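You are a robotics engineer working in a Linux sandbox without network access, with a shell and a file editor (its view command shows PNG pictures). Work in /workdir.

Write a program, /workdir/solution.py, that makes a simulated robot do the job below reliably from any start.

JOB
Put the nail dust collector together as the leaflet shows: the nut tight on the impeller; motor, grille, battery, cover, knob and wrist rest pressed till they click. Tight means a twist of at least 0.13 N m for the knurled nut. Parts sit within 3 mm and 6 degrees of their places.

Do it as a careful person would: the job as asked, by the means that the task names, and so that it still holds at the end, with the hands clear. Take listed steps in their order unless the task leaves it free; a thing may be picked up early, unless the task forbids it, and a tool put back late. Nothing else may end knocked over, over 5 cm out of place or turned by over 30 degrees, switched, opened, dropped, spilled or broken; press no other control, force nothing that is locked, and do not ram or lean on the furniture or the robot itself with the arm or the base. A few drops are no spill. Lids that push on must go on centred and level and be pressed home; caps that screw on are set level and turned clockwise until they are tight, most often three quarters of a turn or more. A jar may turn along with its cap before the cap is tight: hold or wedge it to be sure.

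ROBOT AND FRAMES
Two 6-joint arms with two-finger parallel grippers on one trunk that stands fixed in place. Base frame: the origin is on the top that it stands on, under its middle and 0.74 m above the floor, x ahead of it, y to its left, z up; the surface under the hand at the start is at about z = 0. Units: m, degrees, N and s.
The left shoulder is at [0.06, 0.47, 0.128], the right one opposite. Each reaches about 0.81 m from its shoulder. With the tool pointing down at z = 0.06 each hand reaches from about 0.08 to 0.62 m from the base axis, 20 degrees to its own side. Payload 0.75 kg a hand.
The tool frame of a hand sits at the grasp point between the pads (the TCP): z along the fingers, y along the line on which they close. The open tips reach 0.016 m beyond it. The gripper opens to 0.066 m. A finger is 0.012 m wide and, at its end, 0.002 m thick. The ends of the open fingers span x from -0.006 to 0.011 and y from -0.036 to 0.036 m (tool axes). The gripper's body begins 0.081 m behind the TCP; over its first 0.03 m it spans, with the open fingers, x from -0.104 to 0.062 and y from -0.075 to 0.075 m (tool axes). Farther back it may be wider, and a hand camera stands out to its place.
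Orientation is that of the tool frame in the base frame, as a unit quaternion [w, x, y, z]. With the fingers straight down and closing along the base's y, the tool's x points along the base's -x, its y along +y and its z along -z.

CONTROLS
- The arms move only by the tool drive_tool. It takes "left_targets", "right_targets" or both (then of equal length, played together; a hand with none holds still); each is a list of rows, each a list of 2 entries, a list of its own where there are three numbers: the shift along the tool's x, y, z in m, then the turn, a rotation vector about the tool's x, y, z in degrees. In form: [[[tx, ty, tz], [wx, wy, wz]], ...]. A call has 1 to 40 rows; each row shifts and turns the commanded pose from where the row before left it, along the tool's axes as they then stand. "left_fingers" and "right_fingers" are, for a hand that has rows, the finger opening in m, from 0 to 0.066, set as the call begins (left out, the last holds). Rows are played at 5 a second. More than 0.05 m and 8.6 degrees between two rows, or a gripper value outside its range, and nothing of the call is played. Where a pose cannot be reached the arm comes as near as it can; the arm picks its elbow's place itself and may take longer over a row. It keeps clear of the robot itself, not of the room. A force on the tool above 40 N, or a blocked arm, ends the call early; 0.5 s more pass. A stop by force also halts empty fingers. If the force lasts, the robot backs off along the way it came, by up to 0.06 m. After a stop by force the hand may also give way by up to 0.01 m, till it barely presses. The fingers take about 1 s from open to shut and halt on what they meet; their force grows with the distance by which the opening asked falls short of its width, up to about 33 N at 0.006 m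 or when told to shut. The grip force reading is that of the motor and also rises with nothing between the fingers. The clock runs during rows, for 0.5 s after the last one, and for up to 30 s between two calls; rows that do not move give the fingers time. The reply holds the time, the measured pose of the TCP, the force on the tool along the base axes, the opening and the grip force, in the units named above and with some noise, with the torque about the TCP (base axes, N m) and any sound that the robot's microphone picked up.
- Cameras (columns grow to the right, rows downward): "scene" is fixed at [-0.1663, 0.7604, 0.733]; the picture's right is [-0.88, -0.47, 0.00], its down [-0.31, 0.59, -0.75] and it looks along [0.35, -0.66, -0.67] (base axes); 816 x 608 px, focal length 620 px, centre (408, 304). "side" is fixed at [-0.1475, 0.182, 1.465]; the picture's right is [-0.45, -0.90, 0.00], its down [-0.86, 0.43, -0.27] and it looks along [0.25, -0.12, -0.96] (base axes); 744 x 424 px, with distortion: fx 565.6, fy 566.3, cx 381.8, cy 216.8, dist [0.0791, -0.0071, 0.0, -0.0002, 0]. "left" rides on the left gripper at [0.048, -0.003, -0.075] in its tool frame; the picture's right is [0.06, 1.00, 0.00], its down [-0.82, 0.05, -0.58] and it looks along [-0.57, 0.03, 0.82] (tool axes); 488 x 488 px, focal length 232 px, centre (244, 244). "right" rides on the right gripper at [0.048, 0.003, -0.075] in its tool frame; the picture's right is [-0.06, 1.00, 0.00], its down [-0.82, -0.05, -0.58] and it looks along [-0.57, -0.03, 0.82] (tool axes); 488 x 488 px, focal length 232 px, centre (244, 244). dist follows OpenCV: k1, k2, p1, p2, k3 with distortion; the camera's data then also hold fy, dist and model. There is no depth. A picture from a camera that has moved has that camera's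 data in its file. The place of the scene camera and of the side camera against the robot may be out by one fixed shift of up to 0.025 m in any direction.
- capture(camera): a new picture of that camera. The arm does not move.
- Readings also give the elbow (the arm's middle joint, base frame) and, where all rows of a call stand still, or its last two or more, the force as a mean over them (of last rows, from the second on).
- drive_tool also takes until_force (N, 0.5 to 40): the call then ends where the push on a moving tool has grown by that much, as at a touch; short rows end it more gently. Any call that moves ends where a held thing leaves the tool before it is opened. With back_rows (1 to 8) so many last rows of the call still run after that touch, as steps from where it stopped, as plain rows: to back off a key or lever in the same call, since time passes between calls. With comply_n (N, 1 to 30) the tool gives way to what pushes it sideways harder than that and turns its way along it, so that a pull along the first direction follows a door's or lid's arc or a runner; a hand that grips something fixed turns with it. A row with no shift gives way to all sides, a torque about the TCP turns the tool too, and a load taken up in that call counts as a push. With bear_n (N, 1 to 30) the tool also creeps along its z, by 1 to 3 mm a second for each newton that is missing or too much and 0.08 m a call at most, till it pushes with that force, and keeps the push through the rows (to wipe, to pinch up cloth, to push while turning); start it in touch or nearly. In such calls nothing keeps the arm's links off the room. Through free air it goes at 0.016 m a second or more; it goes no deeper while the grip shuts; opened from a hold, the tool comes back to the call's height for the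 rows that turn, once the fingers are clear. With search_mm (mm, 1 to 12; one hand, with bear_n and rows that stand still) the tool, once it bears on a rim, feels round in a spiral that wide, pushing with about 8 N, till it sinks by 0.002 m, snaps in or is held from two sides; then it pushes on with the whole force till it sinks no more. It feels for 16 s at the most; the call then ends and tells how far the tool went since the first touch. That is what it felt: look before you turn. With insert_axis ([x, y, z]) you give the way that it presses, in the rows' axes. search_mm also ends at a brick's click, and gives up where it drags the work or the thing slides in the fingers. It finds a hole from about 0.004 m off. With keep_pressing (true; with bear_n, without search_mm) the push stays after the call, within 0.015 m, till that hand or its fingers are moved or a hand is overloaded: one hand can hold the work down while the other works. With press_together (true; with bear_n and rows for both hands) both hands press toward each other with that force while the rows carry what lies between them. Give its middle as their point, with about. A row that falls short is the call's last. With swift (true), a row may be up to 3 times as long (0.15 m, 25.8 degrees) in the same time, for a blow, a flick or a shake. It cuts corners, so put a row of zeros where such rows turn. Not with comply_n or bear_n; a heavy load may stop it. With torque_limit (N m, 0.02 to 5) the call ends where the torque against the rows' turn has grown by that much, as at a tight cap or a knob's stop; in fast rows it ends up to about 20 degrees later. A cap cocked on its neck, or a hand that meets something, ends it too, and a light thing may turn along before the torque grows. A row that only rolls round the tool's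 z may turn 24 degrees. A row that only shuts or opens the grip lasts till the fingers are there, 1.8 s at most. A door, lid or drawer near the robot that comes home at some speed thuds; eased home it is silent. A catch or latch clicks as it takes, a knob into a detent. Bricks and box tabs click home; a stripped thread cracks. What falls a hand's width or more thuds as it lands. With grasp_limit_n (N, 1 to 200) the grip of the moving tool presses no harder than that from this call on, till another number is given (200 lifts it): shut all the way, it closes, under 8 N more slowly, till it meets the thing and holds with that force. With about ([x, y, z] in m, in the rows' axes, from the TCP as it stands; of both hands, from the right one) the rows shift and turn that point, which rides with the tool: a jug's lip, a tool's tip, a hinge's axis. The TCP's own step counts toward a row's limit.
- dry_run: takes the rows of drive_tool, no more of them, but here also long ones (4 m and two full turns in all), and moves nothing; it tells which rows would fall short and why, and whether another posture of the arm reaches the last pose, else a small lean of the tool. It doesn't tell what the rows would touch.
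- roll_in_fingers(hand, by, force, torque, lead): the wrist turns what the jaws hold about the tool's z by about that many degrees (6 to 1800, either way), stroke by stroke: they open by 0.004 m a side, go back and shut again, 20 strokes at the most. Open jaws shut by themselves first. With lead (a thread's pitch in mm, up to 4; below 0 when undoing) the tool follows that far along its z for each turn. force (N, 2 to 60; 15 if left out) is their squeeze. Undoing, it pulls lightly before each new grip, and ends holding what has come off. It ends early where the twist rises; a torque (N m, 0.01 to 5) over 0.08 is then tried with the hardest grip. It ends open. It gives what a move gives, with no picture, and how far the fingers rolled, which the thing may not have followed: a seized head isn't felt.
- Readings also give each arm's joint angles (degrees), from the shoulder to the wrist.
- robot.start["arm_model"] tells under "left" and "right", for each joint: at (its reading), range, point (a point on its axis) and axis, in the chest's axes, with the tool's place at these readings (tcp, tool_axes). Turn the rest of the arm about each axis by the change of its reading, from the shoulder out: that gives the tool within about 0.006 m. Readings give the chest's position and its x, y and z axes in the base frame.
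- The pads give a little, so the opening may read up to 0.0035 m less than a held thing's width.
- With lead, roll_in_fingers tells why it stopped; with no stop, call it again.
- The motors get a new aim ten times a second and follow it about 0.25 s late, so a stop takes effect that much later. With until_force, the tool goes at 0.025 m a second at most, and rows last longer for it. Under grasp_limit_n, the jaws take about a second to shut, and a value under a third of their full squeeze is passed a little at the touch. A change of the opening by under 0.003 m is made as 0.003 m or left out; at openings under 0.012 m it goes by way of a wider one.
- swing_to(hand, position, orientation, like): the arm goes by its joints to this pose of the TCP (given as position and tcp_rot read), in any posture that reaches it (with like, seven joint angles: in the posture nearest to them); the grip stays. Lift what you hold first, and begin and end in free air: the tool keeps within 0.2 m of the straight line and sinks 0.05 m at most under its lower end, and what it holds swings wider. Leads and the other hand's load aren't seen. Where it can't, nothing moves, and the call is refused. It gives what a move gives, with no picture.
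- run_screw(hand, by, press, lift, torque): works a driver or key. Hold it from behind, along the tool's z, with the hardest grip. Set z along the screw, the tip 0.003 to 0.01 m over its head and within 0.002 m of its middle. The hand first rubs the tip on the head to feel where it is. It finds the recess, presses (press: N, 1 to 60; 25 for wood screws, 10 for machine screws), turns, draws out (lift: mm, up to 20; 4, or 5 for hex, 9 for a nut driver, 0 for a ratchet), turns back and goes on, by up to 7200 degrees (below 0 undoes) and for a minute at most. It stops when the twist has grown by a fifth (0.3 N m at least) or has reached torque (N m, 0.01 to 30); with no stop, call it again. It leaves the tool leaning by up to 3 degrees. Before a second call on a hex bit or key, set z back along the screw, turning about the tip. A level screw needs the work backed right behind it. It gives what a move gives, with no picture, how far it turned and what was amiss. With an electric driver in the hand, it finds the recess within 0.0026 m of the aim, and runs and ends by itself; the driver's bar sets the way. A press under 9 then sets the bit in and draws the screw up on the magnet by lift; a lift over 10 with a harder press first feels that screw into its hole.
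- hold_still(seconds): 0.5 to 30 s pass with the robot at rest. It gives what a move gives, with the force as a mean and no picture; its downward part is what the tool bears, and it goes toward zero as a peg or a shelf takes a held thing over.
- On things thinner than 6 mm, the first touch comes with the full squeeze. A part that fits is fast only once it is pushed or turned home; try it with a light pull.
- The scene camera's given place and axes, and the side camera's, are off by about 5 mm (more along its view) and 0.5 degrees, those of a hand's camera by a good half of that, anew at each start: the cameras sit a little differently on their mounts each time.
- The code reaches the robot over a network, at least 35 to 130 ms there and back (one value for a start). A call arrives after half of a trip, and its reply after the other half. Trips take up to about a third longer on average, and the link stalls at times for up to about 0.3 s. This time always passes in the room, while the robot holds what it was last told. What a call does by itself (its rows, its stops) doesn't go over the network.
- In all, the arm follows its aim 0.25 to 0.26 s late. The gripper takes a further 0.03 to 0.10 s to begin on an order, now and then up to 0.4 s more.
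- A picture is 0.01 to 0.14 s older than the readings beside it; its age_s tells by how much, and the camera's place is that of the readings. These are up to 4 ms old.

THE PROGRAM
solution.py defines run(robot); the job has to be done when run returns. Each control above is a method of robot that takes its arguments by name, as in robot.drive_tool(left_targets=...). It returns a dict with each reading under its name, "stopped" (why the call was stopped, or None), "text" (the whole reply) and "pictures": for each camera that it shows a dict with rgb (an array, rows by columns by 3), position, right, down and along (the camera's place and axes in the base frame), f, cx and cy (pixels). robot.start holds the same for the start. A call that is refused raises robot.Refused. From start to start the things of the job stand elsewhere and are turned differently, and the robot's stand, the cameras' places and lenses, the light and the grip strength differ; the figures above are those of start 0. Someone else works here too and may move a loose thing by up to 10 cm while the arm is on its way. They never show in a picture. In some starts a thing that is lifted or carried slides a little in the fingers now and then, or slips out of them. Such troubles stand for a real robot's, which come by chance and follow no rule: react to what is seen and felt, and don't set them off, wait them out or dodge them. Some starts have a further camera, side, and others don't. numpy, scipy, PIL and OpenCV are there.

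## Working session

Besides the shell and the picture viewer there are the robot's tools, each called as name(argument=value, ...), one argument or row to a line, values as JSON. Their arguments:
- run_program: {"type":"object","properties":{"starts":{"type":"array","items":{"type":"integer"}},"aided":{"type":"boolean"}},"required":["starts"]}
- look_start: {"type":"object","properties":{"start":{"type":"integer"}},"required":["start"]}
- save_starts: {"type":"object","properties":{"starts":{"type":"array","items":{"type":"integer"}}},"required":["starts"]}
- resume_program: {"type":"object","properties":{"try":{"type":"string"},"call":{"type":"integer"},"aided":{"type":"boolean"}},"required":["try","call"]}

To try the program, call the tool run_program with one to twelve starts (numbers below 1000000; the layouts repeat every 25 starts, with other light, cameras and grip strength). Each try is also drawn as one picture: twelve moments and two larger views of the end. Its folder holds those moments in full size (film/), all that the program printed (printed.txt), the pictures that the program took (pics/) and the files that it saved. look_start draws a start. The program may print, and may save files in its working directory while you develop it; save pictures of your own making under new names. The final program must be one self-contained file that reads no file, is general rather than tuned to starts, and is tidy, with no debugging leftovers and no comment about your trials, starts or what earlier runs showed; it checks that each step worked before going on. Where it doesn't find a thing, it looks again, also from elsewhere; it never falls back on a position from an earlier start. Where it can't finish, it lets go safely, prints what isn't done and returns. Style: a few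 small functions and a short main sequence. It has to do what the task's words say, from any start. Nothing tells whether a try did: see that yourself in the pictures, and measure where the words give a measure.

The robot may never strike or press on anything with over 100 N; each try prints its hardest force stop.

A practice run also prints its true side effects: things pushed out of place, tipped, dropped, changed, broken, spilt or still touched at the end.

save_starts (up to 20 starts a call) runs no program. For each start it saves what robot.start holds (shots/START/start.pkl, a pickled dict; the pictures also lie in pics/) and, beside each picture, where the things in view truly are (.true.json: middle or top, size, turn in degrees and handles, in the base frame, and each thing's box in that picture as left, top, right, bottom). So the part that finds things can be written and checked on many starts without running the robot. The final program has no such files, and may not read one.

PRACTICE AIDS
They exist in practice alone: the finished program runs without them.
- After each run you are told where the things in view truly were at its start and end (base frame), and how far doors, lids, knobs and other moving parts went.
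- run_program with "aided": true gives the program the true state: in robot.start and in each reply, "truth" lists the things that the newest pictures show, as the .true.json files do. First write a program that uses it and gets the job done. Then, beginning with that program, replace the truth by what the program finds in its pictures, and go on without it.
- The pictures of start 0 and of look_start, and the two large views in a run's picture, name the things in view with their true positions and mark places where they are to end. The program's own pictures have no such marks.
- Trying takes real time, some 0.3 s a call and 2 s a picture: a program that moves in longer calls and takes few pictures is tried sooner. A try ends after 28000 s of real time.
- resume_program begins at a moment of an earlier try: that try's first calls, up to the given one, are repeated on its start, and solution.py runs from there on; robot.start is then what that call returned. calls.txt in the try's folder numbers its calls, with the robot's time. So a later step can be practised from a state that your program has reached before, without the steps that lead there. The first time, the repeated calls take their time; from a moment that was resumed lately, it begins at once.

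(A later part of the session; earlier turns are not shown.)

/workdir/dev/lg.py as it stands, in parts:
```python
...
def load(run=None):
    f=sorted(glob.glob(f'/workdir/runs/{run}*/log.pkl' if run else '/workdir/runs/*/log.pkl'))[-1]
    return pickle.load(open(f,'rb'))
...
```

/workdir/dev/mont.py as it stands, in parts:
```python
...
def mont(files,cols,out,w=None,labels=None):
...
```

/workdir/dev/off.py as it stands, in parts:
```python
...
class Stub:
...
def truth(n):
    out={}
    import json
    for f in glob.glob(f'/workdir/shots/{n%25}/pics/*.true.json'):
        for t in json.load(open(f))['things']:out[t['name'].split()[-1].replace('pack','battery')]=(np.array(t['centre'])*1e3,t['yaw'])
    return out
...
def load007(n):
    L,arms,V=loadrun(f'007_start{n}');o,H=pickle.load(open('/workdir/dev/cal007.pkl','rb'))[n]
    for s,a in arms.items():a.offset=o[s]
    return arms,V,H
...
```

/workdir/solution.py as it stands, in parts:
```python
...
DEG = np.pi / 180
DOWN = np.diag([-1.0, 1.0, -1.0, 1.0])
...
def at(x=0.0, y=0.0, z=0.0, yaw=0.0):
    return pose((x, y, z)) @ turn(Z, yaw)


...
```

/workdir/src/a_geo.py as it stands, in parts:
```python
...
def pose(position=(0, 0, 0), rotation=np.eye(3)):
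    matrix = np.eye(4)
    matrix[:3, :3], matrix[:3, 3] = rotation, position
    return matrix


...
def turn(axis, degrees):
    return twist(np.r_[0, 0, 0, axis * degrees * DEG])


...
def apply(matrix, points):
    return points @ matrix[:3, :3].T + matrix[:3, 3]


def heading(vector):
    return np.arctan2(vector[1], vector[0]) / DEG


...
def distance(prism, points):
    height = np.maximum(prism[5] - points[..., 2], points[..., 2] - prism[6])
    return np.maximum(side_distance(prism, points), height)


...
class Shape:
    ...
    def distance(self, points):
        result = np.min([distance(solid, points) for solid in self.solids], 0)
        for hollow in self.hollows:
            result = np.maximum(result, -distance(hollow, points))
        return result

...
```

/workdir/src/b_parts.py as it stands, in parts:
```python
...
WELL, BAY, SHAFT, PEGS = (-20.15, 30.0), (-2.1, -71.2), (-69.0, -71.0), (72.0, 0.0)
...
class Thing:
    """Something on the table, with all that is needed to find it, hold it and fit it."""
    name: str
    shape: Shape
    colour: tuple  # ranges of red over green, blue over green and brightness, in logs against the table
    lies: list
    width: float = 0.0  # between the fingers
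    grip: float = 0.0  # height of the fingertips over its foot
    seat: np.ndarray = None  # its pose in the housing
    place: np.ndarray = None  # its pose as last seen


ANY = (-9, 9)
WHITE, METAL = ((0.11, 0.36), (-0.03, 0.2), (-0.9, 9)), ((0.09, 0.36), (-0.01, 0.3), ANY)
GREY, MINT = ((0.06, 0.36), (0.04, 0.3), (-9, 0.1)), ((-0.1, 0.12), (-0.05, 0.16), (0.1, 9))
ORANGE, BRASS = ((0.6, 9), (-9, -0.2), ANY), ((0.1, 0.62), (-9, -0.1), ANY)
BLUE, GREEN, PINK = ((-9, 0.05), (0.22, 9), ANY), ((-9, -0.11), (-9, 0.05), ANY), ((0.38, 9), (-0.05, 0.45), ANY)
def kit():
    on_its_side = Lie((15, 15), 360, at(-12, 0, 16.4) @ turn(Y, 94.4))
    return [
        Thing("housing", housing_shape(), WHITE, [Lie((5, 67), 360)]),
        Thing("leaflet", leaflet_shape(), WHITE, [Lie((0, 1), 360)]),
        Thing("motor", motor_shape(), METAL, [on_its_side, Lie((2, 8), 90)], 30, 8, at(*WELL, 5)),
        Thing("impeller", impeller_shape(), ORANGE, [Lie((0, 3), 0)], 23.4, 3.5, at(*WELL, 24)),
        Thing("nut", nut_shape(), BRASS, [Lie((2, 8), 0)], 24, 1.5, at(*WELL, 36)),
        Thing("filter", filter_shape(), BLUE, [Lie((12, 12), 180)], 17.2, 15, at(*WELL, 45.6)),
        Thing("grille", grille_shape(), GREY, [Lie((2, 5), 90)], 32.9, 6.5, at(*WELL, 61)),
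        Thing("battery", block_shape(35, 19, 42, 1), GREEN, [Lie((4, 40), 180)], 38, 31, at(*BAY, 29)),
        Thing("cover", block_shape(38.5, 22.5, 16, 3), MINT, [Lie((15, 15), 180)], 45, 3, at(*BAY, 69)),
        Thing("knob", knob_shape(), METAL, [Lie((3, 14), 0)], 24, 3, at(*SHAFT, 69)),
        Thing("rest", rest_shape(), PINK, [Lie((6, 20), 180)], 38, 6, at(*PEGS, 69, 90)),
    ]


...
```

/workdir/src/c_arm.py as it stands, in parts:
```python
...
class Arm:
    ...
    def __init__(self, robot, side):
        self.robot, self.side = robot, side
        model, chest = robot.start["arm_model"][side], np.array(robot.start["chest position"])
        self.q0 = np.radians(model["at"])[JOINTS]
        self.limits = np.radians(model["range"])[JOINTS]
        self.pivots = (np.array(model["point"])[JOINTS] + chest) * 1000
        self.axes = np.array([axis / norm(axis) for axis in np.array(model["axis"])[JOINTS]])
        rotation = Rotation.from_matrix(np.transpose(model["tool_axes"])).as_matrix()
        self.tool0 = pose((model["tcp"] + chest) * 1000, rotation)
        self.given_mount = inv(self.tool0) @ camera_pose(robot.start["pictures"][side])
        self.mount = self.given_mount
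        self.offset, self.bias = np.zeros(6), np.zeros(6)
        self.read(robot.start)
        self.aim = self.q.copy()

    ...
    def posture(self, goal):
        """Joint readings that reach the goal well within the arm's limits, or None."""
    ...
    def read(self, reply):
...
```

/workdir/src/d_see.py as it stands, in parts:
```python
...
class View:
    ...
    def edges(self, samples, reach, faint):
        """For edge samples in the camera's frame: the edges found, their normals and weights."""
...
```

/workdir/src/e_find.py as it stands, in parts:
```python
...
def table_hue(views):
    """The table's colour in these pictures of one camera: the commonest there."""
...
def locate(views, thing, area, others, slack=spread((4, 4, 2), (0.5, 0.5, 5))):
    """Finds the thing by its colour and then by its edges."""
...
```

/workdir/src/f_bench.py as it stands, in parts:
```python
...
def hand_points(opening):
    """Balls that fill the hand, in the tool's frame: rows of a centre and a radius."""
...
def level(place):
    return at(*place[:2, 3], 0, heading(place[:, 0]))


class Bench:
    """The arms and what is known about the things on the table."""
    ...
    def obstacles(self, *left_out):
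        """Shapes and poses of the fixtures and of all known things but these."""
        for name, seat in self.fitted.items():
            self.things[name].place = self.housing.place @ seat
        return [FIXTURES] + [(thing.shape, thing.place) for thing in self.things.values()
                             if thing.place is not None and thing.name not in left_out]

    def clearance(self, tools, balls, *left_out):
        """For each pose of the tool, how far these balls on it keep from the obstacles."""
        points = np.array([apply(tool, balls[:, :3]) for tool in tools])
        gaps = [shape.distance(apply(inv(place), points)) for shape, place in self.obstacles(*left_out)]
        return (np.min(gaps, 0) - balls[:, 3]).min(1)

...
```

```bash
cd /workdir; cat src/e_find.py src/f_bench.py; cat dev/hook.py dev/mk.sh dev/off.py dev/mont.py
```

```text
# ---------------------------------------------------------------- finding

CELL = 2.0
TABLE = ((260, 0), (440, 680))
Found = namedtuple("Found", "place match sure")


def trust(view):
    """How much each pixel tells about the table: most when it is near and straight below."""
    camera = np.float32(view.camera)
    steep = np.maximum(-cv2.transform(view.rays, camera[2:3, :3]) - 0.4, 0)
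    return view.free * (steep * 300 / camera[2, 3]) ** 2


def from_above(view, image, z, area):
    """The image laid onto a level plane; rows run along x and columns along y."""
    (x, y), (a, b) = area
    to_camera = inv(view.camera) @ at(x - a, y - b, z)
    lens = np.c_[np.eye(3)[:, :2] * view.focal, (*view.centre, 1)]
    warp = lens @ (to_camera[:3, [1, 0, 3]] * (CELL, CELL, 1))
    return cv2.warpPerspective(image, warp, (int(2 * b / CELL), int(2 * a / CELL)),
                               flags=cv2.WARP_INVERSE_MAP | cv2.INTER_LINEAR)


def table_hue(views):
    """The table's colour in these pictures of one camera: the commonest there."""
    hues = np.vstack([view.tint[trust(view) > 0.05][::7, :2] for view in views])
    hue = np.percentile(hues, 35, axis=0)
    for _ in range(10):
        hue = hues[norm(hues - hue, axis=1) < 0.06].mean(0)
    return hue


def likeness(view, colour):
    """From 0 to 1, how well each pixel fits the colour."""
    some = view.tint[::4, ::4][view.free[::4, ::4] > 0]
    table = norm(some[:, :2] - view.arm.hue, axis=1) < 0.06
    zero = (*view.arm.hue, np.median(some[table if table.sum() > 20 else ..., 2]))
    result = 1
    for channel, origin, (low, high), blur in zip(cv2.split(view.tint), zero, colour, (0.08, 0.08, 0.8)):
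        channel = channel - np.float32(origin)
        result = result * np.clip(0.5 + np.minimum(channel - low, high - channel) / blur, 0, 1)
    return result


def stencils(thing, lie, yaw):
    """The thing's plan and a ring round it, each with a sum of 1."""
    half = int(thing.shape.radius / CELL) + 12
    steps = np.arange(-half, half + 1) * CELL
    points = np.dstack(np.meshgrid(steps, steps, np.mean(lie.levels), indexing="ij"))
    points = apply(inv(at(yaw=yaw) @ lie.pose), points)
    outer = np.min([distance(solid, points) for solid in thing.shape.solids], 0)
    plan = np.all([outer < 0] + [distance(blank, points) > 0 for blank in thing.shape.blanks], 0)
    ring = (outer > 1.5) & (outer < 10)
    return np.float32(plan / plan.sum()), np.float32(ring / ring.sum())


def candidates(views, thing, lie, area, others):
    """Places in the area where the thing's colour fills its plan, the best first, with their scores."""
    seen = weight = 0
    for view in views:
        image = np.dstack([likeness(view, thing.colour), trust(view)])
        low, high = (from_above(view, image, z, area) for z in lie.levels)
        like, trusted = cv2.split(np.minimum(low, high))
        seen, weight = seen + like * trusted, weight + trusted
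    maps = np.dstack([seen, weight]) / (weight[..., None] + 0.01)
    yaws = np.arange(0, max(lie.period, 1), 10)
    score = []
    for yaw in yaws:
        plan, ring = (cv2.filter2D(maps, -1, stencil, borderType=cv2.BORDER_CONSTANT)
                      for stencil in stencils(thing, lie, yaw))
        score.append(plan[..., 0] / (plan[..., 1] * 0.7 + 0.3) - (ring[..., 0] + 0.02) / (ring[..., 1] + 0.02))
    score = np.array(score)
    points = np.dstack([*np.indices(weight.shape), 0 * weight]) * CELL + np.r_[np.subtract(*area), 4]
    for shape, place in others:
        score[:, shape.distance(apply(inv(place), points)) < 6] = 0
    while score.max() > 0.12:
        k, *cell = np.unravel_index(score.argmax(), score.shape)
        spot = points[*cell]
        yield at(*spot[:2], 0, yaws[k]), score[k, *cell]
        alike = np.abs((yaws - yaws[k] + lie.period / 2) % max(lie.period, 1) - lie.period / 2) < 35
        score[alike[:, None, None] & (norm(points - spot, axis=2) < 10 + thing.shape.radius / 2)] = 0


def best_view(views, shape, place, others):
    """The view that shows most of the shape from near and from above."""
    def worth(view):
        ray = view.camera[:3, 3] - place[:3, 3]
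        return len(view.visible(shape, place, others)) * (ray[2] / norm(ray)) ** 2 / norm(ray)
    return max(sorted(views, key=lambda view: norm(view.camera[:2, 3] - place[:2, 3]))[:10], key=worth)


def locate(views, thing, area, others, slack=spread((4, 4, 2), (0.5, 0.5, 5))):
    """Finds the thing by its colour and then by its edges."""
    best = Found(None, 0.0, 0.0)
    for lie in thing.lies:
        for frame, score in itertools.islice(candidates(views, thing, lie, area, others), 6):
            if score * 0.8 > best.sure:
                view = best_view(views, thing.shape, frame @ lie.pose, others)
                place, match = fit(view, thing.shape, frame, slack, lie.pose, others)
                best = max(best, Found(place, match, score * match ** 2), key=lambda found: found.sure)
    return best


# ---------------------------------------------------------------- the bench

FIXTURES = fixture_shape(), np.eye(4)
CARRY = 105
PARK = (0, 260, 290, 10)
SURVEY = [PARK, (45, 260, 290, 10), (90, 260, 290, 10), (95, 330, 280, -18), (62, 350, 280, -16), (25, 350, 280, -12)]
GAZES = [(260, 0, 25), (220, 60, 0), (180, 0, 0), (220, -60, 10), (200, -10, 35)]
BY_SIZE = "leaflet filter impeller grille rest battery nut cover knob motor".split()


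class Failure(Exception):
    """A step that did not work."""


def hand_points(opening):
    """Balls that fill the hand, in the tool's frame: rows of a centre and a radius."""
    finger = [(0, 1, 14.5, 1), (7.5, 1, 14.5, 1), (-3, 5, -5, 6), (7, 5, -5, 6), (-8, 12, -28, 10), (8, 12, -28, 10),
              (-14, 22, -52, 13), (10, 22, -52, 13)]
    half = [(x, y + opening / 2, z, r) for x, y, z, r in finger] + [(0, 55, -88, 22), (47, 15, -96, 15), (-89, 12, -96, 16)]
    stem = [(-55, 0, -100, 20), (-85, 0, -125, 22), (0, 0, -110, 42), (0, 0, -155, 38), (0, 0, -200, 38)]
    return np.vstack([half, np.multiply(half, (1, -1, 1, 1)), stem])


def level(place):
    return at(*place[:2, 3], 0, heading(place[:, 0]))


class Bench:
    """The arms and what is known about the things on the table."""

    def __init__(self, robot):
        self.arms = [Arm(robot, side) for side in ("left", "right")]
        self.things = {thing.name: thing for thing in kit()}
        self.housing = self.things["housing"]
        self.fitted = {}

    def obstacles(self, *left_out):
        """Shapes and poses of the fixtures and of all known things but these."""
        for name, seat in self.fitted.items():
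            self.things[name].place = self.housing.place @ seat
        return [FIXTURES] + [(thing.shape, thing.place) for thing in self.things.values()
                             if thing.place is not None and thing.name not in left_out]

    def clearance(self, tools, balls, *left_out):
        """For each pose of the tool, how far these balls on it keep from the obstacles."""
        points = np.array([apply(tool, balls[:, :3]) for tool in tools])
        gaps = [shape.distance(apply(inv(place), points)) for shape, place in self.obstacles(*left_out)]
        return (np.min(gaps, 0) - balls[:, 3]).min(1)

    # ---- moving

    def station(self, arm, bearing, radius, height, tilt):
        inward = -np.sign(arm.pivots[0, 1])
        return arm.posture(at(*arm.pivots[0, :2], 0, inward * bearing) @ at(radius, 0, height) @ turn(Y, tilt) @ DOWN)

    def park(self, arm):
        q = self.station(arm, *PARK)
        if np.abs(q - arm.q).max() > 3 * DEG:
            self.travel(arm, q)

    def travel(self, arm, q, opening=None):
        """Goes to a posture by the first route that keeps clear, or else by the clearest."""
        def raised(q):
            higher = arm.posture(at(z=50) @ arm.forward(q + arm.offset))
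            return q if higher is None else higher

        def drawn_in(q):
            return np.r_[q[0], self.station(arm, 0, 330, 230, 0)[1:5], q[5]]

        def room(path):
            tools = [arm.forward(q + arm.offset) for q in path]
            floor = [(apply(tool, balls[:, :3])[:, 2] - balls[:, 3]).min() for tool in tools]
            gaps = np.minimum(self.clearance(tools, balls, arm.load and arm.load.name), floor)
            return min(0, gaps.min() - min(22, gaps[0] - 2, gaps[-1] - 2))

        balls = hand_points(max(arm.opening, opening or 0))
        if arm.load:
            corners = apply(arm.grip, arm.load.shape.edges[::4, :3])
            balls = np.r_[balls, np.c_[corners, np.ones(len(corners))]]
        start, end = (arm.q, raised(arm.q)), (raised(q), q)
        routes = [(arm.q, q), (*start, *end), (arm.q, drawn_in(arm.q), drawn_in(q), q),
                  (*start, drawn_in(arm.q), drawn_in(q), *end)]
        paths = [[step for leg in zip(route, route[1:]) for step in arm.ramp(*leg)] for route in routes]
        if not arm.follow(max(paths, key=room), opening=opening):
            raise Failure(f"the {arm.side} arm was stopped on its way")

    def gaze(self, arm, point, far, spin=0, lean=0):
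        """A picture of the point from about this far, or None if the arm can't get there."""
        for lean in range(lean, 60, 5):
            tool = at(*point, arm.bearing(point)) @ turn(Y, -lean) @ turn(Z, spin) @ DOWN
            tool = tool @ at(0.186 * far - 48, 0, 75 - 0.983 * far)
            q = arm.posture(tool)
            if q is not None and tool[2, 3] > 130 and self.clearance([tool], hand_points(OPEN))[0] > 30:
                self.travel(arm, q, None if arm.load else OPEN)
                return arm.look()
        return None

    # ---- looking

    def scan(self, arm, shift=0):
        """Pictures of the arm's half of the table; with a shift, from other places."""
        views = []
        for other in self.arms:
            self.park(other)
        for bearing, radius, height, tilt in SURVEY:
            self.travel(arm, self.station(arm, bearing - 9 * shift, radius - 15 * shift, height, tilt), OPEN)
            views.append(arm.look())
        return views

    def calibrate(self, sightings):
        """Finds the joints' offsets that make all sightings of the housing agree."""
        start = level(sightings[0][0].camera @ sightings[0][1])

        def errors(x):
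            self.housing.place = start @ at(x[0], x[1], 0, x[2])
            for arm, offset in zip(self.arms, x[3:].reshape(2, 6)):
                arm.offset = offset * DEG
            misses = [untwist(inv(self.housing.place) @ view.camera @ seen) for view, seen in sightings]
            return np.r_[(misses / spread(0.6, 0.2)).ravel(), x[3:] / np.tile([1.2, 0.6, 0.6, 3, 3, 3], 2)]

        errors(least_squares(errors, np.zeros(15), loss="soft_l1").x)

    def sight(self, view):
        """The housing's pose in the frame of a camera whose own pose is still rough, or None."""
        arm, area = view.arm, (self.housing.place[:2, 3], (180, 180))
        known = arm.offset
        for roll, pitch in sorted(itertools.product((0, 3.5, -3.5), repeat=2), key=norm):
            arm.offset = known + np.radians([0, 0, 0, roll, pitch, 0])
            for frame, _ in itertools.islice(candidates([view], self.housing, self.housing.lies[0], area, ()), 4):
                place, match = fit(view, self.housing.shape, frame @ at(z=50), spread(4, (1.5, 1.5, 3)), at(z=-50))
                if match > 0.5:
                    place, match = fit(view, self.housing.shape, place @ at(z=50), spread(2, 1.5), at(z=-50))
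                if match > 0.7:
                    return inv(view.camera) @ place
        arm.offset = known
        return None

    def get_bearings(self):
        """Looks over the table, learns the arms' errors on the housing and finds the parts."""
        views, sightings = [], []
        for arm in self.arms:
            self.park(arm)
        for arm in self.arms:
            scan = self.scan(arm)
            arm.mount = np.median([fit_mount(view)[0] for view in scan], 0)
            arm.hue = table_hue(scan)
            views += scan
            self.park(arm)
        self.housing.place = next(candidates(views, self.housing, self.housing.lies[0], TABLE, [FIXTURES]))[0]
        for arm in self.arms:
            inward = -np.sign(arm.pivots[0, 1])
            for far, spin, lean in GAZES:
                view = self.gaze(arm, self.housing.place[:3, 3] + 69 * Z, far, spin * inward, lean)
                seen = view and self.sight(view)
                if seen is not None:
                    sightings.append((view, seen))
                    self.calibrate(sightings)
                    views.append(view)
            self.park(arm)
        self.take_stock(views)

    def take_stock(self, views):
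        """Finds all loose things anew."""
        loose = [self.things[name] for name in BY_SIZE if name not in self.fitted]
        for thing in loose:
            thing.place = None
        for thing in loose:
            area = ((500, 0), (250, 400)) if thing.name == "leaflet" else TABLE
            found = locate(views, thing, area, self.obstacles())
            thing.place = found.place if found.sure > 0.08 else None


# ======== development wrapper (not part of the final program)
import pickle, os, time as _time, traceback
np.set_printoptions(precision=2, suppress=True, linewidth=170)
LOG = []
class Logged:
    def __init__(s, robot):
        s._r = robot; s.start = robot.start; s.Refused = robot.Refused; LOG.append(('start', {}, robot.start))
    def __getattr__(s, name):
        def call(**kw):
            r = getattr(s._r, name)(**kw); LOG.append((name, kw, r)); return r
        return call
def note(tag, **kw): LOG.append(('note', dict(tag=tag, **kw), None))
_run = run
def run(robot):
    t = _time.process_time()
    try: _run(Logged(robot))
    except Exception: traceback.print_exc(); print(traceback.format_exc())
    finally:
        pickle.dump(LOG, open('log.pkl', 'wb')); print('calls', sum(l[0] != 'note' for l in LOG) - 1, 'cpu', round(_time.process_time() - t))
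#!/bin/bash
# usage: mk.sh file... : builds solution.py from src + extra + hook
cd /workdir; cat "$@" dev/hook.py > solution.py; python -c "import ast;ast.parse(open('solution.py').read())"; wc -l solution.py
import sys,pickle,time,glob,os;sys.path.insert(0,'/workdir/dev')
exec(''.join(open(f).read() for f in sorted(glob.glob('/workdir/src/[a-y]_*.py'))))
np.set_printoptions(precision=2,suppress=True,linewidth=170)
from mont import mont
class Stub:
    Refused=Exception
def loadrun(name):
    L=pickle.load(open(glob.glob(f'/workdir/runs/{name}/log.pkl')[-1],'rb'));r=Stub();r.start=L[0][2]
    arms={s:Arm(r,s) for s in('left','right')};views=[]
    if 'pictures' in r.start and r.start['left_width']>.06:
        for a in arms.values():a.mount=fit_mount(View(a,r.start['pictures'][a.side]))[0]
    n=0
    for k,(name,kw,rep) in enumerate(L[1:],1):
        if name!='note':n+=1
        if name=='capture':
            a=arms[kw['camera']];p=rep['pictures'][a.side];a.q=a.inverse(camera_pose(p)@inv(a.given_mount),a.q);v=View(a,p);v.call=n;v.tag=L[k+1][1].get('tag') if k+1<len(L) else None;v.truth=rep.get('truth');views.append(v)
        elif rep and 'left_position' in rep:
            for a in arms.values():a.read(rep)
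    return L,arms,views
def truth(n):
    out={}
    import json
    for f in glob.glob(f'/workdir/shots/{n%25}/pics/*.true.json'):
        for t in json.load(open(f))['things']:out[t['name'].split()[-1].replace('pack','battery')]=(np.array(t['centre'])*1e3,t['yaw'])
    return out
def bgr(v):return np.uint8(v.rgb[...,::-1]).copy()
def draw(v,items,z=2,crop=None,others=()):
    im=cv2.resize(bgr(v),None,fx=z,fy=z,interpolation=cv2.INTER_CUBIC);U=[]
    for shape,T in items:
        S=v.visible(shape,T,others)
        if not len(S):continue
        u=v.project(apply(inv(v.camera)@T,S[:,:3]));U.append(u)
        for p in u:cv2.circle(im,tuple(np.round(((p+.5)*z-.5)*8).astype(int)),9,(0,0,255),-1,cv2.LINE_AA,3)
    if crop and U:
        u=np.vstack(U);h=int(max(crop,(u.max(0)-u.min(0)).max()/2+8));h=min(h,244);m=np.clip(((u.min(0)+u.max(0))/2).astype(int),h,488-h);im=im[(m[1]-h)*z:(m[1]+h)*z,(m[0]-h)*z:(m[0]+h)*z]
    return im
def load007(n):
    L,arms,V=loadrun(f'007_start{n}');o,H=pickle.load(open('/workdir/dev/cal007.pkl','rb'))[n]
    for s,a in arms.items():a.offset=o[s]
    return arms,V,H
N007=(0,1,3,4,7,14,17,20,21,23)
def ba(build,p0,free,items,rounds=(4,3,2,2),show=True):
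    """items: [view,frame,body,slack,others]; frame is the prior mean"""
    p=dict(p0);xs=[np.zeros(6) if len(it)<6 else it[5] for it in items];nf=len(free)
    for reach in rounds:
        sh=build(**p);A=np.eye(nf)*.05;b=np.zeros(nf);blocks=[];ms=[]
        for it,x in zip(items,xs):
            v,F,B,slack,oth=it[:5];place=F@twist(x)@B;eye=apply(inv(place),v.camera[:3,3]);S=sh.outline(eye)
            vis=v.visible(sh,place,oth);idx=np.array([np.flatnonzero((S==r).all(1))[0] for r in vis],int)
            if len(idx)<12:blocks.append(None);continue
            C=inv(v.camera)@F;e,n,w=v.edges(moved(C@twist(x)@B,S[idx]),reach,2.)
            f=lambda S,x:((v.project(apply(C@twist(x)@B,S[idx,:3]))-e)*n).sum(1)
            r=f(S,x);cols=[]
            for k in free:
                for h in(1e-4,-1e-4):
                    S2=build(**{**p,k:p[k]+h}).outline(eye)
                    if len(S2)==len(S):break
                cols.append((f(S2,x)-r)/h)
            Jp=np.array(cols).T;Jx=np.array([(f(S,x+np.eye(6)[i]*1e-5)-r)/1e-5 for i in range(6)]).T
            W=w/((.3+.15*reach**1.3)**2+(2*r)**2);Hxx=Jx.T*W@Jx+np.diag(slack**-2.);Hpx=Jp.T*W@Jx;gx=Jx.T*W@r+x/slack**2;Hi=inv(Hxx)
            A+=Jp.T*W@Jp-Hpx@Hi@Hpx.T;b+=Jp.T*W@r-Hpx@Hi@gx;blocks.append((Hi,Hpx,gx));ms.append(np.mean(np.sqrt(w)*np.exp(-(r/.9)**2)))
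        d=-np.linalg.solve(A,b)*1.3;p.update({k:p[k]+x for k,x in zip(free,d)})
        xs=[x if bl is None else x-1.3*bl[0]@(bl[2]+bl[1].T@d/1.3) for x,bl in zip(xs,blocks)]
    if show:print(len(items),' '.join(f'{k}={p[k]:.2f}({s:.2f})' for k,s in zip(free,np.sqrt(np.diag(inv(A))))),'match',np.percentile(ms,[10,50,90]))
    return p,[it[1]@twist(x)@it[2] for it,x in zip(items,xs)]
import sys,cv2,numpy as np
def mont(files,cols,out,w=None,labels=None):
    ims=[cv2.imread(f) if isinstance(f,str) else f for f in files]
    if w: ims=[cv2.resize(i,(w,int(i.shape[0]*w/i.shape[1])),interpolation=cv2.INTER_AREA if w<i.shape[1] else cv2.INTER_CUBIC) for i in ims]
    H=max(i.shape[0] for i in ims);W=max(i.shape[1] for i in ims)
    rows=(len(ims)+cols-1)//cols
    M=np.zeros((rows*H,cols*W,3),np.uint8)
    for k,i in enumerate(ims):
        r,c=divmod(k,cols); M[r*H:r*H+i.shape[0],c*W:c*W+i.shape[1]]=i
        lab=labels[k] if labels else (files[k].split('/')[-1][:-4] if isinstance(files[k],str) else '')
        cv2.putText(M,str(lab),(c*W+3,r*H+14),0,0.45,(0,255,255),1,cv2.LINE_AA)
    cv2.imwrite(out,M)
if __name__=='__main__':
    mont(sys.argv[4:],int(sys.argv[2]),sys.argv[1],int(sys.argv[3]) or None)
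```

View /workdir/start0/pics/000_scene.png

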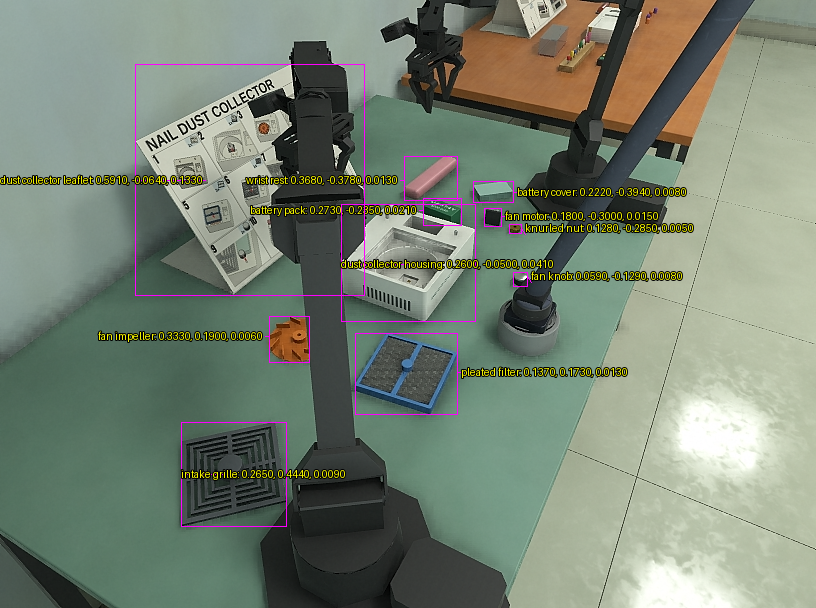

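```bash
cd /workdir; cat dev/x1.py; ls runs; ls runs/007_start0 | head; ls shots/0/pics; python - <<'E'
import json
d=json.load(open('/workdir/shots/0/pics/000_scene.true.json'))
for t in d['things']: print({k:v for k,v in t.items() if k!='box'})
print([k for k in d])
E
```

```text
def go(arm, q):
    return arm.follow(arm.ramp(arm.q, q))
def polar(arm, bearing, radius, z, tilt):
    s = -np.sign(arm.pivots[0, 1])
    return arm.posture(at(*arm.pivots[0, :2], 0, s * bearing) @ at(radius, 0, z) @ turn(Y, tilt) @ DOWN)
def gaze(arm, point, far, spin, lean0):
    for lean in range(lean0, 60, 5):
        goal = at(*point, arm.bearing(point)) @ turn(Y, -lean) @ turn(Z, spin) @ DOWN @ at(0.186 * far - 48, 0, 75 - 0.983 * far)
        q = arm.posture(goal)
        if q is not None and goal[2, 3] > 135: return q
def run(robot):
    arms = [Arm(robot, s) for s in ('left', 'right')]
    print(os.path.exists('/workdir/dev/geo.py'), os.getcwd())
    H = np.array([t['centre'] for t in robot.start['truth'] if 'housing' in t['name']][0]) * 1e3; H[2] = 69
    for a in arms:
        a.mount = fit_mount(View(a, robot.start['pictures'][a.side]))[0]
        go(a, polar(a, 0, 260, 300, 5))
    for a in arms:
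        s = -np.sign(a.pivots[0, 1])
        for p in ((0, 260, 300, 5), (45, 260, 300, 5), (90, 260, 300, 5), (95, 330, 280, -18), (62, 350, 280, -18), (29, 350, 280, -18), (-5, 350, 280, -18)):
            q = polar(a, *p)
            if q is None or not go(a, q): print('fail', p, a.reply['stopped'])
            a.look(); note('S', side=a.side, q=a.q)
        for far, spin, lean in ((260, 0, 25), (220, 60, 0), (180, 0, 0), (220, -60, 10), (200, -10, 35)):
            q = gaze(a, H, far, s * spin, lean)
            if q is None: print('none', far, spin); continue
            if not go(a, q): print('fail', spin, a.reply['stopped'])
            a.look(); note('H', side=a.side, q=a.q, want=q)
        go(a, polar(a, 0, 260, 300, 5))
003_start0
004_start0
005_start0
006_start11
006_start13
006_start2
007_start0
007_start1
007_start14
007_start17
007_start20
007_start21
007_start23
007_start3
007_start4
007_start7
calls.txt
film
film.png
log.pkl
pics
printed.txt
solution.py
000_left.json
000_left.png
000_left.true.json
000_right.json
000_right.png
000_right.true.json
000_scene.json
000_scene.png
000_scene.true.json
000_side.json
000_side.png
000_side.true.json
{'name': 'fan impeller', 'centre': [0.333, 0.19, 0.006], 'size': [0.104, 0.104, 0.012], 'yaw': -176.0, 'tilt': 0, 'foot_top_z': [0.0, 0.012]}
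{'name': 'pleated filter', 'centre': [0.137, 0.173, 0.013], 'size': [0.125, 0.125, 0.026], 'yaw': -84.0, 'tilt': 0, 'foot_top_z': [0.0, 0.026]}
{'name': 'fan motor', 'centre': [0.18, -0.3, 0.015], 'size': [0.032, 0.032, 0.04], 'yaw': -82.0, 'tilt': 95, 'foot_top_z': [-0.003, 0.032]}
{'name': 'knurled nut', 'centre': [0.128, -0.285, 0.005], 'size': [0.024, 0.024, 0.009], 'yaw': -142.0, 'tilt': 0, 'foot_top_z': [0.0, 0.009]}
{'name': 'intake grille', 'centre': [0.265, 0.444, 0.009], 'size': [0.133, 0.133, 0.017], 'yaw': 43.0, 'tilt': 0, 'foot_top_z': [0.0, 0.017]}
{'name': 'battery pack', 'centre': [0.273, -0.235, 0.021], 'size': [0.038, 0.07, 0.042], 'yaw': 82.0, 'tilt': 0, 'foot_top_z': [0.0, 0.042]}
{'name': 'battery cover', 'centre': [0.222, -0.394, 0.008], 'size': [0.045, 0.077, 0.016], 'yaw': -48.0, 'tilt': 0, 'foot_top_z': [0.0, 0.016]}
{'name': 'fan knob', 'centre': [0.059, -0.129, 0.008], 'size': [0.024, 0.024, 0.016], 'yaw': 172.0, 'tilt': 0, 'foot_top_z': [0.0, 0.016]}
{'name': 'wrist rest', 'centre': [0.368, -0.378, 0.013], 'size': [0.18, 0.038, 0.026], 'yaw': -95.0, 'tilt': 0, 'foot_top_z': [0.0, 0.026]}
{'name': 'dust collector housing', 'centre': [0.26, -0.05, 0.041], 'size': [0.21, 0.19, 0.081], 'yaw': -90.0, 'tilt': 0, 'foot_top_z': [0.0, 0.081]}
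{'name': 'dust collector leaflet', 'centre': [0.591, -0.064, 0.133], 'size': [0.42, 0.193, 0.265], 'yaw': -93.0, 'tilt': 0, 'foot_top_z': [0.0, 0.265]}
['time_s', 'things']
```

```bash
cd /workdir; python - <<'E'
import json,glob
for n in range(25):
    o={}
    for f in glob.glob(f'shots/{n}/pics/*.true.json'):
        for t in json.load(open(f))['things']:o[t['name'].split()[-1]]=t
    print(n,{k:(v['tilt']) for k,v in o.items() if v['tilt']}, [round(x*1e3) for x in o['housing']['centre'][:2]],o['housing']['yaw'], len(o))
E
cat dev/leaf.py | head -40; ls pics | head -30
```

```text
0 {'motor': 95} [260, -50] -90.0 11
1 {'motor': 95} [260, -50] -90.0 11
2 {'motor': 95} [260, 0] -90.0 11
3 {'motor': 95} [310, 100] -90.0 11
4 {'motor': 95} [160, 50] -90.0 11
5 {'motor': 95} [310, 0] -90.0 11
6 {'motor': 95} [310, 0] -90.0 11
7 {'motor': 95} [310, -100] -90.0 11
8 {'motor': 95} [260, 0] -90.0 11
9 {'motor': 95} [310, 0] -90.0 11
10 {'motor': 95} [310, -100] -90.0 11
11 {'motor': 95} [210, 0] -90.0 11
12 {'motor': 95} [310, 0] -90.0 11
13 {'motor': 95} [210, 0] -90.0 11
14 {'motor': 95} [310, 100] -90.0 11
15 {'motor': 95} [310, -100] -90.0 11
16 {'motor': 95} [310, 50] -90.0 11
17 {'motor': 95} [310, -100] -90.0 11
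18 {'motor': 95} [260, -50] -90.0 11
19 {'motor': 95} [310, -100] -90.0 11
20 {'motor': 95} [260, -50] -90.0 11
21 {'motor': 95} [260, 50] -90.0 11
22 {'motor': 95} [310, 0] -90.0 11
23 {'motor': 95} [210, 100] -90.0 11
24 {'motor': 95} [310, 0] -90.0 11
import json,cv2,numpy as np,sys
sys.path.insert(0,'dev')
from mont import mont
fs=[f'runs/003_start0/pics/{n:03d}_right.png' for n in (3,6,8,10,12,15,17,19)]
mont([cv2.rotate(cv2.imread(f),cv2.ROTATE_180) for f in fs[:6]],3,'dev/m.png',650)
fs=[f'runs/003_start0/pics/{n:03d}_right.png' for n in (23,25,27,29,32,34,36,39,42)]+[f'runs/003_start0/pics/{n:03d}_left.png' for n in (46,48,50)]
mont(fs,4,'dev/m2.png')
```

```bash
cd /workdir; python - <<'E'
import re
s=open('src/c_arm.py').read()
s=s.replace("""        self.offset, self.bias = np.zeros(6), np.zeros(6)
""","""        self.offset, self.bias = np.zeros(6), np.zeros(6)
        self.hue = self.load = self.grip = None
""")
open('src/c_arm.py','w').write(s)
E
cat > src/g_plan.py <<'E'


# ---------------------------------------------------------------- planning

Plan = namedtuple("Plan", "cost arm grip goal")
NO_PLAN = Plan(np.inf, None, None, None)
TILTS = (0, -12, 12, -24, 24, -36)
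RIGHTING = [(0, -64, 14), (0, -79, 29), (180, 49, 19), (180, 64, 34), (0, -90, 40)]


def upright(place):
    return place[2, 2] > 0.9


def turns(period):
    return [at(yaw=yaw) for yaw in np.arange(0, 360, period or 15)]


def grip_on(tips, tilt):
    """The pose of a thing in the tool, from the pose of the fingertips on it and their tilt."""
    return inv(tips @ turn(Y, tilt) @ DOWN @ at(-2.5, 0, -15.5))


class Planner:
    """Chooses the arm, the grip and the way for one thing."""

    def __init__(self, bench, thing):
        self.bench, self.thing, self.strains = bench, thing, {}

    def strain(self, arm, place, grip):
        """How awkward it is to hold the thing at this place and over it; infinite if it can't be done."""
        tool = place @ inv(grip)
        key = (arm.side, *np.round(tool[:3].ravel() + 0.0003, 2))
        if key not in self.strains:
            self.strains[key] = np.inf
            tools = [at(z=z) @ tool for z in np.linspace(0, CARRY - place[2, 3], 5)]
            postures = [arm.posture(tools[0]), arm.posture(tools[-1])]
            if all(q is not None for q in postures):
                balls = hand_points(self.thing.width + 12)
                tools.append(tool @ at(z=-90))
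                room = self.bench.clearance(tools, balls[balls[:, 3] > 6], self.thing.name).min()
                if room > 3 and self.bench.clearance(tools, balls, self.thing.name).min() > -1:
                    stretch = max(0, norm(apply(tool, -200 * Z) - arm.pivots[1]) - 530) / 60
                    self.strains[key] = max(0, 2 - room / 10) + (postures[0][5] / 2) ** 2 + postures[0][3] ** 2 + stretch
        return self.strains[key]

    def best(self, start, goals, grips, extra=0.0):
        plans = [NO_PLAN]
        for arm, grip in itertools.product(self.bench.arms, grips):
            cost = extra + self.strain(arm, start, grip)
            if cost < np.inf:
                plans += [Plan(cost + self.strain(arm, goal, grip), arm, grip, goal) for goal in goals]
        return min(plans, key=lambda plan: plan.cost)

    def carry(self, start, goal, period, tilts=TILTS):
        """The best plan from the start to the goal, where the thing may be turned by this period."""
        thing, plan = self.thing, NO_PLAN
        goals = [goal @ spin for spin in turns(period)]
        for tilt in tilts:
            if abs(tilt) / 12 < plan.cost:
                tips = at(z=thing.grip + 5 * abs(np.sin(tilt * DEG)))
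                grips = [grip_on(tips @ spin, tilt) for spin in turns(0 if thing.round else 180)]
                plan = min(plan, self.best(start, goals, grips, abs(tilt) / 12), key=lambda plan: plan.cost)
        return plan

    def seat(self, start):
        thing = self.thing
        goal = level(self.bench.housing.place) @ thing.seat @ at(z=thing.proud)
        return self.carry(start, goal, thing.lies[-1].period, (0,) if thing.name == "nut" else TILTS)

    def right(self, start, spot):
        """The best plan to stand a thing that lies on its side up at the spot."""
        plans = []
        for yaw, tilt, lean in RIGHTING:
            grip = grip_on(at(z=5, yaw=yaw) @ turn(Y, tilt) @ at(z=-7), 0)
            foot = -apply(turn(Y, lean), self.thing.shape.edges[:, :3])[:, 2].min()
            goals = [spot @ spin @ at(z=foot) @ turn(Y, lean) for spin in turns(30)]
            plans.append(self.best(start, goals, [grip], lean / 15))
        return min(plans, key=lambda plan: plan.cost)

    def free_spots(self):
        """Clear places on the table, those on the thing's way to the housing first."""
        spots = np.array([(x, y, 8) for x in range(-60, 440, 25) for y in range(-450, 451, 25)], float)
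        room = self.bench.clearance([pose(spot) for spot in spots], np.zeros((1, 4)), self.thing.name)
        way = norm(spots - self.thing.place[:3, 3], axis=1) + 0.7 * norm(spots - self.bench.housing.place[:3, 3], axis=1)
        return [at(*spots[k, :2]) for k in np.argsort(way - 2 * np.minimum(room, 80)) if room[k] > self.thing.shape.radius + 25]

    def relay(self):
        """The best plan to a spot on the table from which the thing can go to its seat."""
        start, plans = self.thing.place, [NO_PLAN]
        for spot in self.free_spots():
            if self.seat(spot).cost < np.inf:
                first = self.carry(start, spot, 30) if upright(start) else self.right(start, spot)
                if first.cost < np.inf:
                    plans.append(first._replace(cost=first.cost + self.seat(level(first.goal)).cost + 0.1 * len(plans)))
            if len(plans) > 6:
                break
        return min(plans, key=lambda plan: plan.cost)
E
python - <<'E'
s=open('/workdir/src/b_parts.py').read()
old=s[s.index('    seat: np.ndarray = None'):s.index('ANY = ')]
new='''    seat: np.ndarray = None  # its pose in the housing
    entry: float = 0.0  # how far over its seat it meets its guide
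    round: bool = True  # the fingers may take it from any side
    proud: float = 0.0  # how far over its seat the fingers have to let go
    place: np.ndarray = None  # its pose as last seen


'''
s=s.replace(old,new)
s=s.replace('30, 8, at(*WELL, 5))','29, 8, at(*WELL, 5), 6)').replace('at(*WELL, 24))','at(*WELL, 23), 22)').replace('at(*WELL, 36))','at(*WELL, 35), 10)')
s=s.replace('at(*WELL, 45.6))','at(*WELL, 45.6), 15.5)').replace('at(*WELL, 61))','at(*WELL, 61), 8)').replace('at(*BAY, 29))','at(*BAY, 29), 40, False, 11)')
s=s.replace('at(*BAY, 69))','at(*BAY, 69), 2, False)').replace('at(*SHAFT, 69))','at(*SHAFT, 69), 11)').replace('at(*PEGS, 69, 90))','at(*PEGS, 69, 90), 12, False)')
open('/workdir/src/b_parts.py','w').write(s)
E
cat > dev/t9.py <<'E'
exec(open('/workdir/dev/off.py').read())
def mkbench(n):
    r=Stub();r.start=pickle.load(open(f'/workdir/shots/{n}/start.pkl','rb'));b=Bench(r);T=truth(n)
    for k,t in b.things.items():
        c,yaw=T[k]
        if k=='housing':t.place=at(c[0],c[1],0,yaw+90)
        elif k=='leaflet':t.place=at(c[0],c[1],0,yaw+90)@at(-96)
        elif k=='motor':t.place=at(c[0],c[1],0,yaw+MY)@at(-8)@t.lies[0].pose
        elif k in('battery','cover'):t.place=at(c[0],c[1],0,yaw+90)
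        else:t.place=at(c[0],c[1],0,yaw)
    return b
MY=0
def desc(p,start):
    if p.cost==np.inf:return 'NONE'
    t=start@inv(p.grip);g=p.goal@inv(p.grip)
    return f"{p.arm.side[0]}{p.cost:.1f}/t{np.degrees(np.arccos(min(1,-g[2,2]))):.0f}"
if __name__=='__main__':
  for n in map(int,sys.argv[1:]):
    b=mkbench(n);out=[];t0=time.time()
    for name in 'motor impeller nut filter grille battery cover knob rest'.split():
        t=b.things[name];s=name[:3]+':'
        for k in range(3):
            P=Planner(b,t);p=P.seat(t.place) if upright(t.place) else NO_PLAN
            if p.cost<np.inf:s+=desc(p,t.place);break
            p=P.relay();s+=desc(p,t.place)
            if p.cost==np.inf:break
            s+=f'>({p.goal[0,3]:.0f},{p.goal[1,3]:.0f})';t.place=level(p.goal)
        out.append(s);b.fitted[name]=t.seat
    print(n,' '.join(out),f'{time.time()-t0:.0f}s',flush=True)
E
python - <<'E'
exec(open('/workdir/dev/off.py').read())
import json
# motor yaw convention
for n in (0,1,3,7):
    arms,V,H=load007(n)
    for a in arms.values():a.hue=table_hue([v for v in V if v.arm is a and v.tag=='S'])
    m=kit()[2];c,yaw=truth(n)['motor'];f=locate(V,m,(c[:2],(60,60)),[]);print(n,c,yaw,f.place[:3,3],heading(f.place[:,2]),f.sure)
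E
```

```text
0 [ 180. -300.   15.] -82.0 [ 175.77 -283.09   15.37] -81.91075229077327 0.33580451339185574
1 [ 167. -239.   15.] 165.0 [ 183.55 -246.96   15.25] 164.70030263742655 0.2648245027840018
3 [ 141. -112.   15.] 22.0 [ 115.41 -118.71   15.52] 21.929282380348976 0.24944360759538123
7 [ 467. -178.   15.] -38.0 [ 446.   -166.38   14.84] -39.7971562152171 0.21687598543480863
```

```bash
cd /workdir; (python dev/t9.py $(seq 0 12) > /tmp/a.txt 2>&1 &) ; python dev/t9.py $(seq 13 24) > /tmp/b.txt 2>&1; sleep 20; cat /tmp/a.txt /tmp/b.txt
```

```text
Still running in the background as job /tmp/bash_jobs.1000/35431f1bedb7 (pid 2497).
```

```bash
cat /tmp/a.txt /tmp/b.txt
```

```text
0 mot:r6.0/t30>(190,-275)r1.5/t0 imp:l1.0/t0 nut:r1.1/t0 fil:l0.5/t0 gri:l0.3/t0 bat:r0.6/t0 cov:r0.3/t0 kno:r0.0/t0 res:r0.4/t0 12s
1 mot:r6.9/t30>(190,-275)r1.5/t0 imp:l1.0/t0 nut:l4.2/t12>(415,100)l1.4/t0 fil:l0.3/t0 gri:l0.3/t0 bat:r0.8/t0 cov:r1.8/t0 kno:r1.6/t12 res:r0.2/t0 20s
2 mot:r6.6/t30>(390,-175)r1.7/t0 imp:l0.9/t0 nut:r1.4/t0 fil:l0.0/t0 gri:l0.1/t0 bat:r1.1/t0 cov:r0.5/t0 kno:r0.0/t0 res:r0.8/t0 13s
3 mot:r5.9/t50>(190,-75)l2.1/t0 imp:l0.9/t0 nut:l4.6/t12>(415,275)l1.3/t0 fil:l0.1/t0 gri:l0.0/t0 bat:NONE cov:r1.2/t0 kno:r0.5/t0 res:r6.4/t36 45s
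4 mot:r7.0/t50>(115,-300)r2.1/t0 imp:l0.9/t0 nut:r2.4/t0 fil:l0.0/t0 gri:l0.1/t0 bat:r1.0/t0 cov:r0.5/t0 kno:r3.6/t24 res:r0.8/t0 12s
5 mot:r6.0/t30>(215,-275)r2.0/t0 imp:l0.9/t0 nut:r1.8/t0 fil:l0.0/t0 gri:l0.1/t0 bat:r5.8/t36 cov:r0.4/t0 kno:r0.3/t0 res:r2.3/t12 11s
6 mot:r6.3/t30>(140,-125)r2.0/t0 imp:l0.9/t0 nut:r1.7/t0 fil:l0.3/t0 gri:l0.1/t0 bat:r0.6/t0 cov:r3.2/t12 kno:r0.0/t0 res:r2.0/t12 16s
7 mot:r9.6/t50>(240,-275)r1.5/t0 imp:l2.4/t12 nut:r1.1/t0 fil:r1.7/t12 gri:l1.7/t12 bat:r0.7/t0 cov:r0.8/t0 kno:r0.0/t0 res:r0.1/t0 17s
8 mot:r7.8/t50>(115,-150)r1.7/t0 imp:l0.9/t0 nut:r2.0/t0 fil:l0.0/t0 gri:l0.1/t0 bat:r0.6/t0 cov:r0.7/t0 kno:r0.0/t0 res:r1.0/t0 28s
9 mot:r5.9/t30>(290,-250)r2.0/t0 imp:l0.9/t0 nut:r2.1/t0 fil:l0.0/t0 gri:l0.1/t0 bat:r0.8/t0 cov:r2.2/t0 kno:r0.1/t0 res:r2.1/t12 20s
10 mot:r5.6/t30>(65,-150)r1.6/t0 imp:l2.4/t12 nut:r1.3/t0 fil:l2.1/t12 gri:l1.7/t12 bat:r0.2/t0 cov:r0.3/t0 kno:r1.0/t0 res:r0.6/t0 16s
11 mot:r5.8/t50>(290,-400)r1.5/t0 imp:l0.9/t0 nut:r1.5/t0 fil:l0.0/t0 gri:l0.1/t0 bat:r0.8/t0 cov:r1.7/t0 kno:r0.9/t0 res:r0.6/t0 12s
12 mot:r6.3/t30>(290,-225)r2.0/t0 imp:l0.9/t0 nut:r1.7/t0 fil:l0.1/t0 gri:l0.1/t0 bat:r0.3/t0 cov:r0.8/t0 kno:r0.0/t0 res:r1.6/t12 14s
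13 mot:r4.6/t50>(315,-300)r1.5/t0 imp:l0.9/t0 nut:r1.5/t0 fil:l0.0/t0 gri:l0.1/t0 bat:r1.0/t0 cov:r0.4/t0 kno:r0.0/t0 res:NONE 18s
14 mot:NONE imp:l0.9/t0 nut:r1.8/t0>(165,-50)l1.3/t0 fil:l0.0/t0 gri:l0.1/t0 bat:l1.5/t0 cov:r1.7/t0 kno:r1.1/t12 res:r5.9/t36 348s
15 mot:r5.1/t50>(90,-175)r1.5/t0 imp:l2.4/t12 nut:r2.5/t0 fil:l2.0/t12 gri:l1.7/t12 bat:r0.8/t0 cov:r0.2/t0 kno:r0.0/t0 res:r0.2/t0 14s
```

```bash
cd /workdir; cat /tmp/b.txt; kill -- -$(cat /tmp/bash_jobs.1000/35431f1bedb7/pid); cat > dev/t10.py <<'E'
exec(open('/workdir/dev/t9.py').read().split("if __name__")[0])
ims=[]
for n in map(int,sys.argv[1:]):
    b=mkbench(n);s=2.0
    xs,ys=np.meshgrid(np.arange(700,-150,-s),np.arange(620,-620,-s),indexing='ij');im=np.full(xs.shape+(3,),255,np.uint8)
    for z,c in((3,200),(30,140),(60,90),(150,20)):
        for sh,pl in b.obstacles():im[sh.distance(apply(inv(pl),np.dstack([xs,ys,0*xs+z+.5])))<0]=c
    for k,t in b.things.items():cv2.putText(im,k[:3],(int((620-t.place[1,3])/s),int((700-t.place[0,3])/s)),0,.45,(0,0,255),1,cv2.LINE_AA)
    ims.append(im)
mont(ims,2,'dev/m.png',None,sys.argv[1:])
E
python dev/t10.py 3 13 14 5 16 20
```

```text
13 mot:r4.6/t50>(315,-300)r1.5/t0 imp:l0.9/t0 nut:r1.5/t0 fil:l0.0/t0 gri:l0.1/t0 bat:r1.0/t0 cov:r0.4/t0 kno:r0.0/t0 res:NONE 18s
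14 mot:NONE imp:l0.9/t0 nut:r1.8/t0>(165,-50)l1.3/t0 fil:l0.0/t0 gri:l0.1/t0 bat:l1.5/t0 cov:r1.7/t0 kno:r1.1/t12 res:r5.9/t36 348s
15 mot:r5.1/t50>(90,-175)r1.5/t0 imp:l2.4/t12 nut:r2.5/t0 fil:l2.0/t12 gri:l1.7/t12 bat:r0.8/t0 cov:r0.2/t0 kno:r0.0/t0 res:r0.2/t0 14s
```

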